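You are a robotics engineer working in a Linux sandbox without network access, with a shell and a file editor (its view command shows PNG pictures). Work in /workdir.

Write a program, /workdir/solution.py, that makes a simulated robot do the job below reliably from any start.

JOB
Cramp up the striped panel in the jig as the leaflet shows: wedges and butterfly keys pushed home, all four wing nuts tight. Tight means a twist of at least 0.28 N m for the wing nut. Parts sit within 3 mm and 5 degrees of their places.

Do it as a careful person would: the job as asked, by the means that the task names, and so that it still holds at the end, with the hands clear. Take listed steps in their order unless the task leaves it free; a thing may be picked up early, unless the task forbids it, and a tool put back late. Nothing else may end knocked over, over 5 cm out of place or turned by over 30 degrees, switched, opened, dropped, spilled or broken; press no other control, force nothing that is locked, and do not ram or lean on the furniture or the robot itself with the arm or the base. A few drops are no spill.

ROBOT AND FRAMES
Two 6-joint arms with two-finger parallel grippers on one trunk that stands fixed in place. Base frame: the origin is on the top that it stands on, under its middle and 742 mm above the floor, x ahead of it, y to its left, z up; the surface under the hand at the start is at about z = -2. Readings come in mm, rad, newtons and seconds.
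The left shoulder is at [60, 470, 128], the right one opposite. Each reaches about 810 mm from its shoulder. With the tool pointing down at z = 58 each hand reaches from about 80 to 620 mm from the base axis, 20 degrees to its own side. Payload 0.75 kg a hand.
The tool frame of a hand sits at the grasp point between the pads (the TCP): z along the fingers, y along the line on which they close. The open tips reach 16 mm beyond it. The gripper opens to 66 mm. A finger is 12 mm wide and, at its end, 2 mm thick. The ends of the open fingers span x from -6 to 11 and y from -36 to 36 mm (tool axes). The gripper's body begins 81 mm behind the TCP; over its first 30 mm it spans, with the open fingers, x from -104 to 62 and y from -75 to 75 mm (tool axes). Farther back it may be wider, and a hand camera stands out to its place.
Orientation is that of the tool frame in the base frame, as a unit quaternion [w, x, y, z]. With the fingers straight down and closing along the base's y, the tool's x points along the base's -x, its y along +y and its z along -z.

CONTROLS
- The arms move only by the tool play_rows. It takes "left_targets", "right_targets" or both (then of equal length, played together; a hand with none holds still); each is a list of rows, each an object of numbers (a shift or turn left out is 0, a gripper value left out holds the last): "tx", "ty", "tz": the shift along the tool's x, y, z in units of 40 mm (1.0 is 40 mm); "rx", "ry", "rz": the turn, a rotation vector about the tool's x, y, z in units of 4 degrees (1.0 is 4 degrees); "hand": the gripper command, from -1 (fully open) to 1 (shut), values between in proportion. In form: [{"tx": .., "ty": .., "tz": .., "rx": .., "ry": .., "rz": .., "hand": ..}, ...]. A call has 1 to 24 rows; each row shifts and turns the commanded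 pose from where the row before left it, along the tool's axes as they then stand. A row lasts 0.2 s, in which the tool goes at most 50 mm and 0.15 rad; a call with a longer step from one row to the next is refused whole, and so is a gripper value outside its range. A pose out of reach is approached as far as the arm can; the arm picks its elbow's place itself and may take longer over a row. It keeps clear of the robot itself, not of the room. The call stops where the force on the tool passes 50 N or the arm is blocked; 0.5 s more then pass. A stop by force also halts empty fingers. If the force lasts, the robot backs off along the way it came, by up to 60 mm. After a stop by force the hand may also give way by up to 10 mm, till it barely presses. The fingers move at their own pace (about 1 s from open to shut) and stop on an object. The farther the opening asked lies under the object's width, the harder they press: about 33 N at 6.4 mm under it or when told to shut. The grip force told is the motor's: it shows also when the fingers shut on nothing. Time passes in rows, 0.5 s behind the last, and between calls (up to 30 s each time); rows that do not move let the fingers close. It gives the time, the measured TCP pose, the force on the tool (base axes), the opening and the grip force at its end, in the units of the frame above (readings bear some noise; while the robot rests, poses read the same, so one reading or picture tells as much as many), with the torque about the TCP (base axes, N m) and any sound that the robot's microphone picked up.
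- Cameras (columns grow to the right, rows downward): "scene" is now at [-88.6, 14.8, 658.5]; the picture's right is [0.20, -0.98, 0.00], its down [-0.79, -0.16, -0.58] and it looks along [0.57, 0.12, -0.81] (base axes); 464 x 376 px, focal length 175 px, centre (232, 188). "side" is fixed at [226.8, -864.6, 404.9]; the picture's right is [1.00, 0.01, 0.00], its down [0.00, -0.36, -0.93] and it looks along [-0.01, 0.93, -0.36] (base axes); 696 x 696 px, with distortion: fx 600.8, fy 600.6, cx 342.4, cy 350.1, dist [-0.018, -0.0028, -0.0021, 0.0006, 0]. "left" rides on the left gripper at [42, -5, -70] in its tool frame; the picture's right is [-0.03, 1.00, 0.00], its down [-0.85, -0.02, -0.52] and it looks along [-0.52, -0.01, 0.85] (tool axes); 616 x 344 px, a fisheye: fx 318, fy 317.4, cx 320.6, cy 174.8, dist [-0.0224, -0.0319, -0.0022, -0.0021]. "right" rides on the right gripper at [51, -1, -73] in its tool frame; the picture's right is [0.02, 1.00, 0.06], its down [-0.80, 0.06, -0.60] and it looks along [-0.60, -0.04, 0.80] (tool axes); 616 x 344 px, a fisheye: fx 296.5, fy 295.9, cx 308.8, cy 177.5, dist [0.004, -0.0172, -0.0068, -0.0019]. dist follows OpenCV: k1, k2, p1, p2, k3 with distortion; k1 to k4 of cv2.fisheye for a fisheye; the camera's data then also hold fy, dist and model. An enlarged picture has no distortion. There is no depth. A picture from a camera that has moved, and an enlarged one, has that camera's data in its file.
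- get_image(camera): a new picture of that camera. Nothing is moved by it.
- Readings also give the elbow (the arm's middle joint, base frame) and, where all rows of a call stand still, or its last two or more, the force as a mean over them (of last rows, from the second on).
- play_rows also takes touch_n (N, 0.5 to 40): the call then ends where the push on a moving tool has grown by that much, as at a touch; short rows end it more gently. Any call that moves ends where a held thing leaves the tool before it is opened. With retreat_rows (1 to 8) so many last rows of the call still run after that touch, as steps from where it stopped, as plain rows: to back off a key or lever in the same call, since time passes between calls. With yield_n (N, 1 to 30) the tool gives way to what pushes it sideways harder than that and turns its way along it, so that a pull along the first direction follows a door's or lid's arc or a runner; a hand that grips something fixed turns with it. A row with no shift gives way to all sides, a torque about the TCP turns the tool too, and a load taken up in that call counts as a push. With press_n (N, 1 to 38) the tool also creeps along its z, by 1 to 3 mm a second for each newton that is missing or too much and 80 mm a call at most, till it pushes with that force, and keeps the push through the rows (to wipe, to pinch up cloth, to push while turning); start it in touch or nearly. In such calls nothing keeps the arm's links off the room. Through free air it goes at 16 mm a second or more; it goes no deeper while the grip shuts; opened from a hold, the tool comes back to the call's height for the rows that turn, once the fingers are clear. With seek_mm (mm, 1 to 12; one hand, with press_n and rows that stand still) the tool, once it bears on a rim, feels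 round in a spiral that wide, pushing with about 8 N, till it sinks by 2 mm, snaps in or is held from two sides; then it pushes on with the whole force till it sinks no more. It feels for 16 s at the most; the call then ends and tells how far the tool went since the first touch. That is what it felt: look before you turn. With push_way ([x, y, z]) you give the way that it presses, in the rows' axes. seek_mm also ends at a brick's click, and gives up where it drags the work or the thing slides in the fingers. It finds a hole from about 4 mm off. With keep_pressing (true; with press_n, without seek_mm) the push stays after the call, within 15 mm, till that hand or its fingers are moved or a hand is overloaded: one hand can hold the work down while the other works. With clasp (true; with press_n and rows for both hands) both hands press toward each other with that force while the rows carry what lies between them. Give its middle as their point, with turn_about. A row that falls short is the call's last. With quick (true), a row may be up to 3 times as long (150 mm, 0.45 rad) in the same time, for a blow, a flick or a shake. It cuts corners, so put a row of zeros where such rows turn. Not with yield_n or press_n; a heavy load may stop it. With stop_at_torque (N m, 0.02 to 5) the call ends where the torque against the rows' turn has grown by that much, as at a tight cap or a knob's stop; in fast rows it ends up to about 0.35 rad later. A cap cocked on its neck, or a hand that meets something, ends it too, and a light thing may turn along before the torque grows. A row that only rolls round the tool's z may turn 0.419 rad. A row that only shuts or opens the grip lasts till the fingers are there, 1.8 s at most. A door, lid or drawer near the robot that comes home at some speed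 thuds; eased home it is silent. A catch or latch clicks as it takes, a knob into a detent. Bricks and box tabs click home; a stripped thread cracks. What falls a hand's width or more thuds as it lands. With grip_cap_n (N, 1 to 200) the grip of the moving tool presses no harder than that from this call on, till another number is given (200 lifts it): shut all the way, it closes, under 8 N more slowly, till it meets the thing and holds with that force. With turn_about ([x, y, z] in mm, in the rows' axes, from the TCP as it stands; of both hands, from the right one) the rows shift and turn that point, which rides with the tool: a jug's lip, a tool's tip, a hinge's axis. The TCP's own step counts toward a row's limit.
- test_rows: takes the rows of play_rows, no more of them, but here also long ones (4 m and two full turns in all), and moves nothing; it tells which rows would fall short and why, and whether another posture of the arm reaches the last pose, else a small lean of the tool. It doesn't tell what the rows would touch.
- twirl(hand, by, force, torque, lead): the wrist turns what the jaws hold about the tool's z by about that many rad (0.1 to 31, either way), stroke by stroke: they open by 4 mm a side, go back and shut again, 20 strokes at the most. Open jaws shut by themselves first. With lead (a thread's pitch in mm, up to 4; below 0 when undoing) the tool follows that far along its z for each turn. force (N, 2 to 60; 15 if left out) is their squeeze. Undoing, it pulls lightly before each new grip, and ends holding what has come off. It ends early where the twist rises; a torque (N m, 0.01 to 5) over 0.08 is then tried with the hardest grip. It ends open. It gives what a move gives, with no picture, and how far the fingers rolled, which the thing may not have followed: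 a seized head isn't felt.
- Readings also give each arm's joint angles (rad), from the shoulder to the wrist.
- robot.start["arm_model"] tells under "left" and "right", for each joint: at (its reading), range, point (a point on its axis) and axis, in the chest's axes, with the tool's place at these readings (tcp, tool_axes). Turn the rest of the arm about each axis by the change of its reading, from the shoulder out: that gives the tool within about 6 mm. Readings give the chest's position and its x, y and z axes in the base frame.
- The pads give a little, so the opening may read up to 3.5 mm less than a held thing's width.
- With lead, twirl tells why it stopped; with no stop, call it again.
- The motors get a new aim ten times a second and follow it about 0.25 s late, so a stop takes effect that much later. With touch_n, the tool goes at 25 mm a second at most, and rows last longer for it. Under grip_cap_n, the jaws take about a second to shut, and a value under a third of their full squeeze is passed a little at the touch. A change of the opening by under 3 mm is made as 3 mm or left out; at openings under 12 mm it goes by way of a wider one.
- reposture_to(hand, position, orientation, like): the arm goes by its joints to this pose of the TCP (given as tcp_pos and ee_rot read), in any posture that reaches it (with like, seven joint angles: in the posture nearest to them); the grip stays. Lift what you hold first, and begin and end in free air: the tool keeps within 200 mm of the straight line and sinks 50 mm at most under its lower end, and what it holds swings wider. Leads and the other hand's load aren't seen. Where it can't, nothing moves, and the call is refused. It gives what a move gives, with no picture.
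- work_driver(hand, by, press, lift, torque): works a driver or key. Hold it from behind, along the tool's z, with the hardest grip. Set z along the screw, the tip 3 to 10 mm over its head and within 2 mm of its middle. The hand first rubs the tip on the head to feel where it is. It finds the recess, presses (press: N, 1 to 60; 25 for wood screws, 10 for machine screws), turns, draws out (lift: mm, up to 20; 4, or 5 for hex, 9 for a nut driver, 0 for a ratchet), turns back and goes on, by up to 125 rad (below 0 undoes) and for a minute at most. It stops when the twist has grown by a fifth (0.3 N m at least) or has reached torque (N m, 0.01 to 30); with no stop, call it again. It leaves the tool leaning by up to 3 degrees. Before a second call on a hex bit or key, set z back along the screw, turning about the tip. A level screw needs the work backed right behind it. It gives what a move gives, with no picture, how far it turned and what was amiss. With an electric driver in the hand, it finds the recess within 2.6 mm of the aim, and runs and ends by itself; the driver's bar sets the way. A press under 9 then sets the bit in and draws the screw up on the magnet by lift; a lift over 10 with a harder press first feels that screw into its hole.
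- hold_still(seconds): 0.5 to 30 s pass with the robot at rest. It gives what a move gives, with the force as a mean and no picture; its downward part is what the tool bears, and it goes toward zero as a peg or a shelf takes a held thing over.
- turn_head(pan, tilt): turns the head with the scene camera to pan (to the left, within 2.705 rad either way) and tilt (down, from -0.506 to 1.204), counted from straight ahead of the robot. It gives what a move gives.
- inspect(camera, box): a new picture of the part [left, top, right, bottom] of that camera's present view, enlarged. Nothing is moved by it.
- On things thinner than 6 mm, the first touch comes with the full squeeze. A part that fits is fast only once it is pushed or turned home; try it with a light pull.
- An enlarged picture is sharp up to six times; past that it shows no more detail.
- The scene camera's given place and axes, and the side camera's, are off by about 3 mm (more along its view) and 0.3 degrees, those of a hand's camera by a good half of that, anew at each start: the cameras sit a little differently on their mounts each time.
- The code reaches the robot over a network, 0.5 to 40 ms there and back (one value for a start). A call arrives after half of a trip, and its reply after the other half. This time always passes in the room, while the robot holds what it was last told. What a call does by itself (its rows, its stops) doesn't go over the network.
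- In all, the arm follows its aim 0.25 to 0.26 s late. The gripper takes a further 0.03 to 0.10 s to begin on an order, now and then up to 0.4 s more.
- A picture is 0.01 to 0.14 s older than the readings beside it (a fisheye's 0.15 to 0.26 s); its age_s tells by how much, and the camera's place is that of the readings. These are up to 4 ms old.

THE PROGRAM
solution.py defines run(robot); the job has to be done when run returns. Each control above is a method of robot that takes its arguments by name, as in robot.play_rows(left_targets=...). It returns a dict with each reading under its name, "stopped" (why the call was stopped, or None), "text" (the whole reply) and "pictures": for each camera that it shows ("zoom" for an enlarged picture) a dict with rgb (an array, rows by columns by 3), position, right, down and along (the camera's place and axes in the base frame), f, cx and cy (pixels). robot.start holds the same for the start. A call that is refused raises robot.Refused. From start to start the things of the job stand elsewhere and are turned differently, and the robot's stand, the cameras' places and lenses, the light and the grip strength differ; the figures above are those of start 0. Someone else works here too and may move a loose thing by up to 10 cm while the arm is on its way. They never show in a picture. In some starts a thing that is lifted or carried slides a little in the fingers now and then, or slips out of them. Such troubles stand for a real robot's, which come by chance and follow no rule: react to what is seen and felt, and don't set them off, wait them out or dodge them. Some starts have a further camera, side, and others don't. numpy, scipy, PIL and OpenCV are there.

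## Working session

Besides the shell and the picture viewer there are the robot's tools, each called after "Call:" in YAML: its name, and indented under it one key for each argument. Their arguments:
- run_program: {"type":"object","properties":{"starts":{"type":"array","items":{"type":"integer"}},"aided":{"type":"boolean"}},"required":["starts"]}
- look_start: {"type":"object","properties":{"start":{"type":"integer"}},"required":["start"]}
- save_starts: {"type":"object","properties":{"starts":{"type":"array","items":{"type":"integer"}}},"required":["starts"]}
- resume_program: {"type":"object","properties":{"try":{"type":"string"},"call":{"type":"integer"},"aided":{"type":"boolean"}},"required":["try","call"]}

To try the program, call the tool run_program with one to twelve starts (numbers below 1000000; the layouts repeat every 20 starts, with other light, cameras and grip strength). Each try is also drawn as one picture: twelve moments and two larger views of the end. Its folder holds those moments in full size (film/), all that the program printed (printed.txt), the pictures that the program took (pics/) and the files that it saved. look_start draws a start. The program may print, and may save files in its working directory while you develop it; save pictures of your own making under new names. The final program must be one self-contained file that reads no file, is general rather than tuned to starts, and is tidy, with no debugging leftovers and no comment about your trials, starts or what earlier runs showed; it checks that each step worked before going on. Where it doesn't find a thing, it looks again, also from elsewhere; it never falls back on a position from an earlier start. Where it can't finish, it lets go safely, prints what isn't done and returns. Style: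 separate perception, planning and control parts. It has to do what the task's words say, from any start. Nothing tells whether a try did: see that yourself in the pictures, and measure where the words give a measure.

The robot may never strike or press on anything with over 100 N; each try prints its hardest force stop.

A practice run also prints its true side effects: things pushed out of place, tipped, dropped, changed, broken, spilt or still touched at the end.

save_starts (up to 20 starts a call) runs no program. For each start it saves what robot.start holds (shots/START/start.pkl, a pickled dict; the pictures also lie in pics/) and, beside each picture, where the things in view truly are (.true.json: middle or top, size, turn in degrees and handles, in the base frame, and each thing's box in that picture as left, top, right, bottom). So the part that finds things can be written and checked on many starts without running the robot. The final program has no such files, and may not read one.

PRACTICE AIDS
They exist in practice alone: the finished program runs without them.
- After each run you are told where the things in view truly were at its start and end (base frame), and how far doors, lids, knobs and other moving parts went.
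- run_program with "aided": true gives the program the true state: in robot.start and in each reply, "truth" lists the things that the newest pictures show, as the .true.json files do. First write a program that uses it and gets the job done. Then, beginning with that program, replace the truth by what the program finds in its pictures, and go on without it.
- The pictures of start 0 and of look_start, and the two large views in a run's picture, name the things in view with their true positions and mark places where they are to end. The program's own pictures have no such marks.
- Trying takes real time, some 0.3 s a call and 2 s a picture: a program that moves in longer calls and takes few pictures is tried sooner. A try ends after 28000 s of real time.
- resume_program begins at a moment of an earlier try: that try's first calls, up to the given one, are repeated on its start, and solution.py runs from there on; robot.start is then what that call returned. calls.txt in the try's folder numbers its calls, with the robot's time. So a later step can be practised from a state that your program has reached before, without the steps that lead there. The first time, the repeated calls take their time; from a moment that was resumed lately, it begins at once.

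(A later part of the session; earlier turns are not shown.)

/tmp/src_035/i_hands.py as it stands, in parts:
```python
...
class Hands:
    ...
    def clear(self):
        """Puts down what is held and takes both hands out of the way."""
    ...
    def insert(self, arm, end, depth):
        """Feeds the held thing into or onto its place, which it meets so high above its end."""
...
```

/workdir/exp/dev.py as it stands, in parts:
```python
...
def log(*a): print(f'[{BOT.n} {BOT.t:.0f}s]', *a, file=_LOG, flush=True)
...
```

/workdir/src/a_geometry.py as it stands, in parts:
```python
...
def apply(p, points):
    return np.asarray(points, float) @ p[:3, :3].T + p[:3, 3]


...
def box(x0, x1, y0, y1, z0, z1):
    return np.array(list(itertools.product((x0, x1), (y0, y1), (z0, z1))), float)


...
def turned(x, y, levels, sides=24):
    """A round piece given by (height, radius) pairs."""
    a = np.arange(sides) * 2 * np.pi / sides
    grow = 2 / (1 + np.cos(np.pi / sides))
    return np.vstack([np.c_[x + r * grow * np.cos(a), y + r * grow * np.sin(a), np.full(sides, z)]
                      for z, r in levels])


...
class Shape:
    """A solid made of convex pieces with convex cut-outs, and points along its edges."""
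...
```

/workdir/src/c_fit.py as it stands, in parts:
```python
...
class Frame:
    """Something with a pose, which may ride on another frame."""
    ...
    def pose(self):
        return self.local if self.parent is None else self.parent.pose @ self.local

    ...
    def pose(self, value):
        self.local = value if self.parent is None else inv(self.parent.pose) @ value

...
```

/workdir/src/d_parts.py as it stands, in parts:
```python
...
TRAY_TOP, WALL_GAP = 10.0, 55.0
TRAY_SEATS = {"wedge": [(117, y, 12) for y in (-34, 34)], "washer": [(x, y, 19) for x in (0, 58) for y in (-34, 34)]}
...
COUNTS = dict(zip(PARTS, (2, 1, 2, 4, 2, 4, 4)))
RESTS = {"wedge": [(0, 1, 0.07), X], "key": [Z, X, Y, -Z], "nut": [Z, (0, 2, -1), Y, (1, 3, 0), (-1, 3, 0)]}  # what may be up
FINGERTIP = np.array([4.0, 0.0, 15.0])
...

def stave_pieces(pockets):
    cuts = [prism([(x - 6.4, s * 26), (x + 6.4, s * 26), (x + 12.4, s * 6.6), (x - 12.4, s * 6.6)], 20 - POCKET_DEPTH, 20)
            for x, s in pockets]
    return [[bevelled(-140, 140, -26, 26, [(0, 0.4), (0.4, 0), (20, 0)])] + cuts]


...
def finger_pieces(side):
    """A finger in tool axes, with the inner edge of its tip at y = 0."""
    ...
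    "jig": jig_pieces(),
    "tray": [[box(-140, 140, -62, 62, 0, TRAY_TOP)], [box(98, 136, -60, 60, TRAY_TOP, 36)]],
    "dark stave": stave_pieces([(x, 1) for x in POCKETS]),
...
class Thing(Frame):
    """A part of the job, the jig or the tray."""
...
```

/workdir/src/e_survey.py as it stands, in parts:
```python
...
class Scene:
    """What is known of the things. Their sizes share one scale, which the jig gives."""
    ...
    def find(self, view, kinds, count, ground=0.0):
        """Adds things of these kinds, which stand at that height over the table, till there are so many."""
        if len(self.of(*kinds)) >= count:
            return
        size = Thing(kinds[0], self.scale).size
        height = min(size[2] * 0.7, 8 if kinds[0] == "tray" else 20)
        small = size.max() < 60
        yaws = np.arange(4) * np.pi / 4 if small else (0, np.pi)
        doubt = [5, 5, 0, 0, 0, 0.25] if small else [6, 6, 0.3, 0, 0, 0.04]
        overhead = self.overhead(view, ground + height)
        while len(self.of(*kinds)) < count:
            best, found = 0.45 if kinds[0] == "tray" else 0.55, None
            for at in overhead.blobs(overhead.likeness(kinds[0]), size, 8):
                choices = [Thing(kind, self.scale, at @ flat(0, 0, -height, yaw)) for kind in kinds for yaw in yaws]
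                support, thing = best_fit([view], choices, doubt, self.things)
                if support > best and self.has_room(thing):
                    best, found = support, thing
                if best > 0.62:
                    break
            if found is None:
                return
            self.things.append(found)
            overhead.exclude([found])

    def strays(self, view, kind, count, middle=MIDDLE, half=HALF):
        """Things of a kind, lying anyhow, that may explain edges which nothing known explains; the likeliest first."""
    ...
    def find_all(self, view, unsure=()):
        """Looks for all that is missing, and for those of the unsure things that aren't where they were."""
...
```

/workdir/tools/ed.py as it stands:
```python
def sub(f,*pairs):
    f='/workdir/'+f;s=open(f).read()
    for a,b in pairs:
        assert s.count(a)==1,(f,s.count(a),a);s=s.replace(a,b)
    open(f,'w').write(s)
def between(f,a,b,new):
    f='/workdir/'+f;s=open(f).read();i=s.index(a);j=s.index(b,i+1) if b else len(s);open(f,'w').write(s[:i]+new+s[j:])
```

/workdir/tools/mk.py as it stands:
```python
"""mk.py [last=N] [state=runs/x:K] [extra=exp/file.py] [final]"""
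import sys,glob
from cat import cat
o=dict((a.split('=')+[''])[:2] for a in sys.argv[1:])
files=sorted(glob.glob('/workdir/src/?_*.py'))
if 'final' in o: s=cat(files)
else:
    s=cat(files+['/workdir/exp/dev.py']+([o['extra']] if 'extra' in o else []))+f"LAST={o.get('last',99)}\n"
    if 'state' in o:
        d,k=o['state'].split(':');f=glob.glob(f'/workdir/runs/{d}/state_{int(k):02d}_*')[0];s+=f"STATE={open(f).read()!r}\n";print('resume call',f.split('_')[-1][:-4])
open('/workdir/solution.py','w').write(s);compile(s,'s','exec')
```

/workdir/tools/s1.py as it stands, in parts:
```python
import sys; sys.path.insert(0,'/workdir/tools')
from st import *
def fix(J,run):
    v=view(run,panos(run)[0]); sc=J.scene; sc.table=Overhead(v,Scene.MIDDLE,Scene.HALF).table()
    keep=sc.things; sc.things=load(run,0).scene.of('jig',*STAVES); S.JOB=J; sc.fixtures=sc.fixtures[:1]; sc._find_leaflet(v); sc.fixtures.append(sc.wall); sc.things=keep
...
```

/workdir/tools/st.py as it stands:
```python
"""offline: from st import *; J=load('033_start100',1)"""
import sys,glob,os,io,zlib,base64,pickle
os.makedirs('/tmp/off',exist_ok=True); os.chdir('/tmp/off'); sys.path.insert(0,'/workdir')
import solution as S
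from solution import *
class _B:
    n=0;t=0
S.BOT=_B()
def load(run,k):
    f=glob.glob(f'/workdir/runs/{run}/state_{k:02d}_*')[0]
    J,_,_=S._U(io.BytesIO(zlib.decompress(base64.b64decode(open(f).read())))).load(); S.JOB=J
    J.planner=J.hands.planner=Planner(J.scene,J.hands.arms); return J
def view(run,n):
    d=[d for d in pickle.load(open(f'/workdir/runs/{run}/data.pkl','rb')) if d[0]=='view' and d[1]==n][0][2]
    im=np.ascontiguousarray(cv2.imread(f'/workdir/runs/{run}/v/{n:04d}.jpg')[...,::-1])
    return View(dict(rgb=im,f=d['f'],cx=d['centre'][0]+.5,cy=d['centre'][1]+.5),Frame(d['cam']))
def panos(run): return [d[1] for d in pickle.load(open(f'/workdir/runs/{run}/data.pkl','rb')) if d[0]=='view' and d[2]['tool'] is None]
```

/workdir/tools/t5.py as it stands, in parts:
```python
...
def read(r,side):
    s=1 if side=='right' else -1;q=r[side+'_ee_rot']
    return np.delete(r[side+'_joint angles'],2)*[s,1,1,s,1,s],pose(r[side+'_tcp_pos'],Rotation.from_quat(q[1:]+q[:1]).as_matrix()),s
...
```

View /workdir/view/a.png

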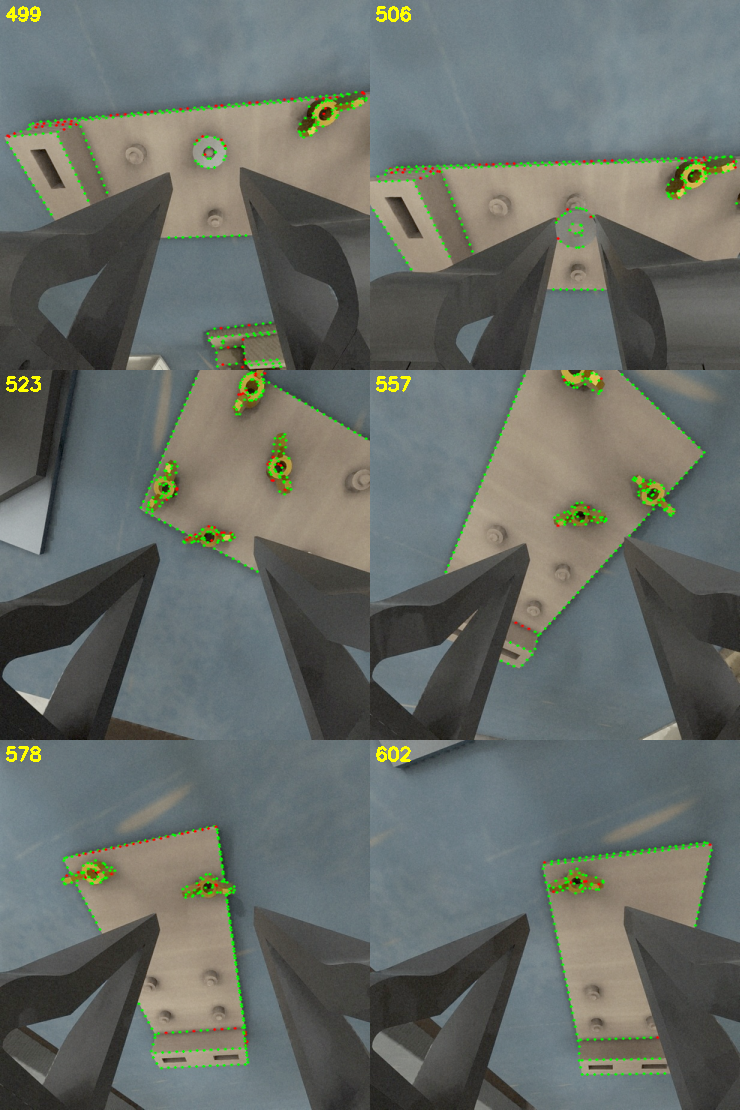

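```bash
cd /workdir && cat > /tmp/e.py <<'E'
import sys; sys.path.insert(0,'/workdir/tools')
from ed import *
sub('src/d_parts.py',('''    "tray": [[box(-140, 140, -62, 62, 0, TRAY_TOP)], [box(98, 136, -60, 60, TRAY_TOP, 36)]],''','''    "tray": tray_pieces(),'''),
('def stave_pieces(','''def tray_pieces():
    slots = [box(x - 5.6, x + 5.6, y - 15.7, y + 15.7, z, 36) for x, y, z in TRAY_SEATS["wedge"]]
    pegs = [[turned(x, y, [(low, radius), (high, radius)])]
            for x, y, z in TRAY_SEATS["washer"] for low, high, radius in ((TRAY_TOP, z, 7), (z, z + 4, 3.3))]
    return [[box(-140, 140, -62, 62, 0, TRAY_TOP)], [box(98, 136, -60, 60, TRAY_TOP, 36)] + slots] + pegs


def stave_pieces('''))
E
python /tmp/e.py; python tools/show.py 035_start116 499 506 k=2.2 c=1; python -c "
import cv2,numpy as np
a=cv2.imread('view/a.png');h=a.shape[0]//2;print(a.shape);cv2.imwrite('view/a.png',np.vstack([a[int(.27*h):int(.66*h),:950],a[h+int(.42*h):h+int(.8*h),:950]]))"
```

```text
(2710, 1355, 3)
```

View /workdir/view/a.png

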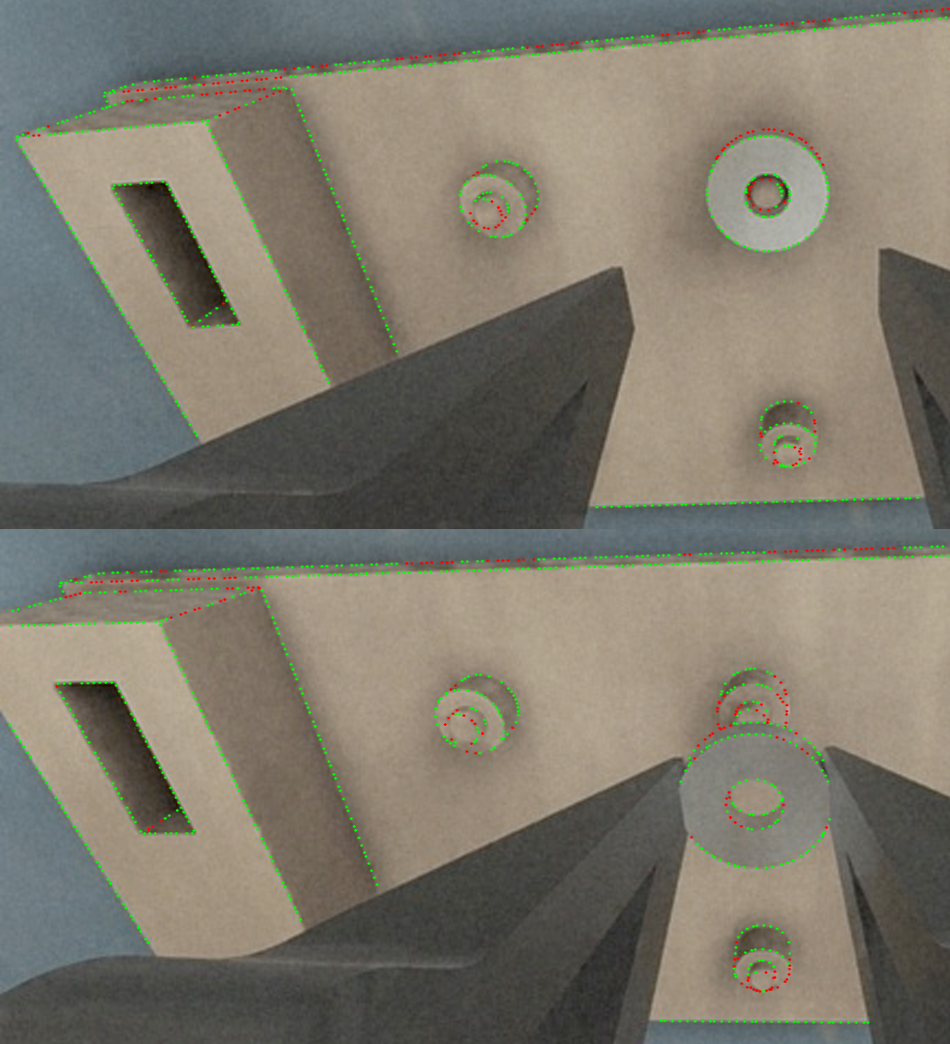

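```bash
cd /workdir && sed -i 's/0.45 if kinds\[0\] == "tray"/0.4 if kinds[0] == "tray"/' src/e_survey.py && python tools/mk.py && cat > tools/s3.py <<'E'
import sys; sys.path.insert(0,'/workdir/tools')
from st import *
from collections import Counter
sh=[np.array([60,s*470,128.]) for s in (1,-1)]
bf=S.best_fit; L=[]
def f(v,c,*a,**k):
    o=bf(v,c,*a,**k)
    if c[0].kind=='tray': L.append(round(o[0],2))
    return o
S.best_fit=f
runs=[r.split('/')[-1] for r in sorted(glob.glob('/workdir/runs/'+sys.argv[1]))]
for run in runs[int(sys.argv[2])::2]:
    L.clear(); v=view(run,panos(run)[0]); sc=Scene(v,sh); sc.find_all(v); C=Counter(t.kind for t in sc.things)
    print(run[-3:],sorted(L)[::-1][:2],{k:C[k] for k in COUNTS if C[k]!=COUNTS[k]},end=' | ',flush=True)
E
(python tools/s3.py '03[35]_*' 0 > /tmp/o1 2>&1 & python tools/s3.py '03[35]_*' 1 > /tmp/o2 2>&1; wait; cat /tmp/o1 /tmp/o2)
```

```text
100 [0.55, 0.24] {'key': 3} | 102 [0.56, 0.27] {} | 104 [0.5, 0.28] {} | 106 [0.58, 0.22] {} | 108 [0.55, 0.25] {} | 110 [0.6, 0.29] {} | 112 [0.63] {} | 114 [0.49, 0.25] {} | 116 [0.58, 0.25] {} | 118 [0.56, 0.25] {} | 120 [0.48, 0.25] {'key': 3} | 127 [0.6, 0.23] {'key': 3} | 101 [0.62, 0.28] {} | 103 [0.58, 0.26] {} | 105 [0.59, 0.28] {'nut': 2} | 107 [0.64] {} | 109 [0.51, 0.28] {'nut': 3} | 111 [0.56, 0.24] {} | 113 [0.63] {'nut': 3} | 115 [0.55, 0.24] {'key': 3} | 117 [0.56, 0.22] {} | 119 [0.57, 0.29] {} | 121 [0.64] {} | 128 [0.51, 0.23] {'nut': 3} | 
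```

```bash
cd /workdir && cat > /tmp/c.py <<'E'
import glob,re,collections,numpy as np
D=collections.defaultdict(list)
for f in glob.glob('/workdir/runs/03[35]_*/log.txt'):
    L=open(f).read().split('\n')
    for i,l in enumerate(L):
        if ' HOP ' in l:
            ms=[m for m in (re.search(r'jig \S+ (\D+) (\d\.\d\d)/(\d+)',x) for x in L[i:i+7] if ' look ' in x) if m][:2]
            for j,m in enumerate(ms): D[m[1],j].append(float(m[2]))
for k in sorted(D): print(k,len(D[k]),np.sort(D[k])[:12],np.median(D[k]))
E
python /tmp/c.py; cat >> tools/st.py <<'E'
_FS=[Shape(finger_pieces(s),spacing=0.7) for s in(1,-1)]
@functools.cache
def _views(run): return {d[1]:d[2] for d in pickle.load(open(f'/workdir/runs/{run}/data.pkl','rb')) if d[0]=='view'}
def handview(run,n):
    d=_views(run)[n]; v=view(run,n); v.covers=[Frame(d['tool']@pose((x,s*(d['gap']/2-.5),.5)),None,f) for s,f in zip((1,-1),_FS) for x in(-.6,.8)]
    return v,[Thing(*t) for t in d['things']],apply(d['tool'],FINGERTIP)
E
cat > tools/s4.py <<'E'
import sys,re; sys.path.insert(0,'/workdir/tools')
from s1 import *
R=dict(RESTS)
for run in sys.argv[1:]:
    J=load(run,0); fix(J,run); sc=J.scene; L=open(f'/workdir/runs/{run}/log.txt').read().split('\n'); done=set()
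    for i,l in enumerate(L):
        m=re.search(r'HOP (\D+) \[(.*?)\]',l)
        if m and m[1] not in done and m[1]!='wedge':
            kind=m[1]; done.add(kind); n=int(next(x for x in L[i:] if ' look ' in x)[1:].split()[0]); v,th,tip=handview(run,n)
            t=min((x for x in th if x.kind==kind),key=lambda x:np.linalg.norm(x.middle-tip)); sc.things=[x for x in th if x is not t]; out=[]; t0=time.time()
            for up in R.get(kind,[Z]):
                S.RESTS[kind]=[up]; f=sc.strays(v,kind,2,tip,80+t.size.max()/2)
                out.append(' '.join(f'{s:.2f}d{np.linalg.norm(x.middle-t.middle):.0f}' for s,x in f))
            print(run[-3:],n,kind,' | '.join(out),f'{time.time()-t0:.0f}s',flush=True)
E
(python tools/s4.py 033_start103 033_start105 035_start113 > /tmp/o1 2>&1 & python tools/s4.py 035_start116 035_start121 035_start127 > /tmp/o2 2>&1; wait; cat /tmp/o1 /tmp/o2)
```

```text
('bar', 0) 43 [0.95 0.96 0.97 0.97 0.97 0.97 0.97 0.97 0.97 0.97 0.97 0.97] 0.98
('bar', 1) 43 [0.96 0.96 0.96 0.97 0.97 0.97 0.97 0.97 0.97 0.97 0.97 0.97] 0.97
('dark stave', 0) 56 [0.02 0.52 0.58 0.62 0.85 0.85 0.87 0.87 0.88 0.89 0.89 0.89] 0.92
('dark stave', 1) 52 [0.02 0.58 0.84 0.84 0.86 0.87 0.87 0.87 0.87 0.88 0.88 0.88] 0.9
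('key', 0) 101 [0.   0.   0.52 0.58 0.58 0.59 0.63 0.67 0.68 0.69 0.7  0.7 ] 0.8
('key', 1) 99 [0.51 0.54 0.57 0.58 0.63 0.65 0.67 0.68 0.69 0.69 0.7  0.7 ] 0.82
('light stave', 0) 27 [0.88 0.89 0.9  0.91 0.91 0.91 0.91 0.91 0.91 0.91 0.92 0.92] 0.92
('light stave', 1) 27 [0.88 0.9  0.9  0.9  0.9  0.9  0.91 0.91 0.91 0.91 0.91 0.92] 0.93
('nut', 0) 84 [0.04 0.68 0.74 0.74 0.74 0.75 0.75 0.76 0.76 0.76 0.77 0.77] 0.83
('nut', 1) 83 [0.74 0.75 0.76 0.77 0.77 0.77 0.77 0.78 0.78 0.78 0.79 0.79] 0.84
('washer', 0) 82 [0.65 0.66 0.69 0.7  0.7  0.7  0.72 0.72 0.72 0.73 0.73 0.73] 0.775
('washer', 1) 82 [0.58 0.62 0.62 0.64 0.68 0.69 0.7  0.71 0.72 0.72 0.73 0.73] 0.8
('wedge', 0) 41 [0.7  0.71 0.71 0.72 0.74 0.76 0.76 0.78 0.8  0.8  0.8  0.81] 0.84
('wedge', 1) 41 [0.65 0.73 0.73 0.8  0.84 0.84 0.85 0.85 0.86 0.86 0.87 0.87] 0.9
103 26 dark stave 0.50d76 0.15d203 1s
103 72 light stave 0.90d0 0.18d258 1s
103 222 key 0.71d0 0.00d138 | 0.33d0 0.00d138 | 0.36d10 0.27d137 | 0.40d0 0.00d138 3s
103 381 bar 0.97d0 0.81d27 0s
103 528 washer 0.60d4 0.09d72 0s
103 679 nut 0.89d0 0.13d70 | 0.26d8 0.14d52 | 0.36d4 0.17d70 | 0.27d8 0.13d77 | 0.28d7 0.15d69 5s
105 28 dark stave 0.29d163 0.12d154 1s
105 64 light stave 0.42d216 0.19d128 1s
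105 210 key 0.76d0 0.76d0 | 0.34d0 0.34d0 | 0.27d9 0.25d9 | 0.44d0 0.44d0 4s
105 365 bar 0.76d45 0.43d229 0s
105 572 washer 0.33d4 0.16d85 0s
105 731 nut 0.78d75 0.74d0 | 0.37d82 0.31d6 | 0.27d78 0.26d12 | 0.27d12 0.27d78 | 0.25d11 0.25d76 5s
113 26 dark stave 0.29d223 0.15d186 0s
113 74 light stave 0.59d85 0.29d79 1s
113 237 key 0.78d0 0.78d0 | 0.35d0 0.35d0 | 0.27d10 0.27d10 | 0.48d0 0.48d0 4s
113 373 bar 0.71d54 0.15d190 0s
113 450 washer 0.43d4 0.14d69 0s
113 597 nut 0.74d0 0.74d0 | 0.30d6 0.29d6 | 0.27d5 0.26d6 | 0.27d4 0.25d6 | 0.27d8 0.25d5 5s
116 26 dark stave 0.53d47 0.36d202 1s
116 64 light stave 0.90d0 0.18d186 0s
116 195 key 0.65d0 0.65d0 | 0.29d1 0.28d1 | 0.26d8 0.24d8 | 0.39d0 0.39d0 4s
116 356 bar 0.77d21 0.59d35 1s
116 417 washer 0.63d3 0.11d65 0s
116 523 nut 0.59d0 0.12d90 | 0.25d6 0.16d95 | 0.26d5 0.19d89 | 0.27d5 0.20d86 | 0.24d10 0.23d87 6s
121 26 dark stave 0.07d162 0.03d160 1s
121 60 light stave 0.60d81 0.33d117 1s
121 211 key 0.77d0 0.30d15 | 0.34d1 0.23d29 | 0.34d12 0.33d11 | 0.49d1 0.20d16 4s
121 388 bar 0.96d0 0.35d157 1s
121 448 washer 0.56d4 0.12d66 0s
121 562 nut 0.67d0 0.13d79 | 0.24d5 0.15d89 | 0.31d9 0.15d79 | 0.24d12 0.16d78 | 0.25d4 0.15d82 5s
127 26 dark stave 0.58d15 0.08d185 1s
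127 65 light stave 0.45d207 0.13d135 1s
127 231 key 0.67d0 0.67d0 | 0.36d1 0.35d0 | 0.29d10 0.29d10 | 0.37d0 0.37d0 3s
127 381 bar 0.89d5 0.40d180 0s
127 446 washer 0.08d73 0.08d70 0s
127 578 nut 0.82d0 0.11d116 | 0.30d7 0.19d117 | 0.22d14 0.14d120 | 0.26d5 0.13d112 | 0.28d5 0.13d116 5s
```

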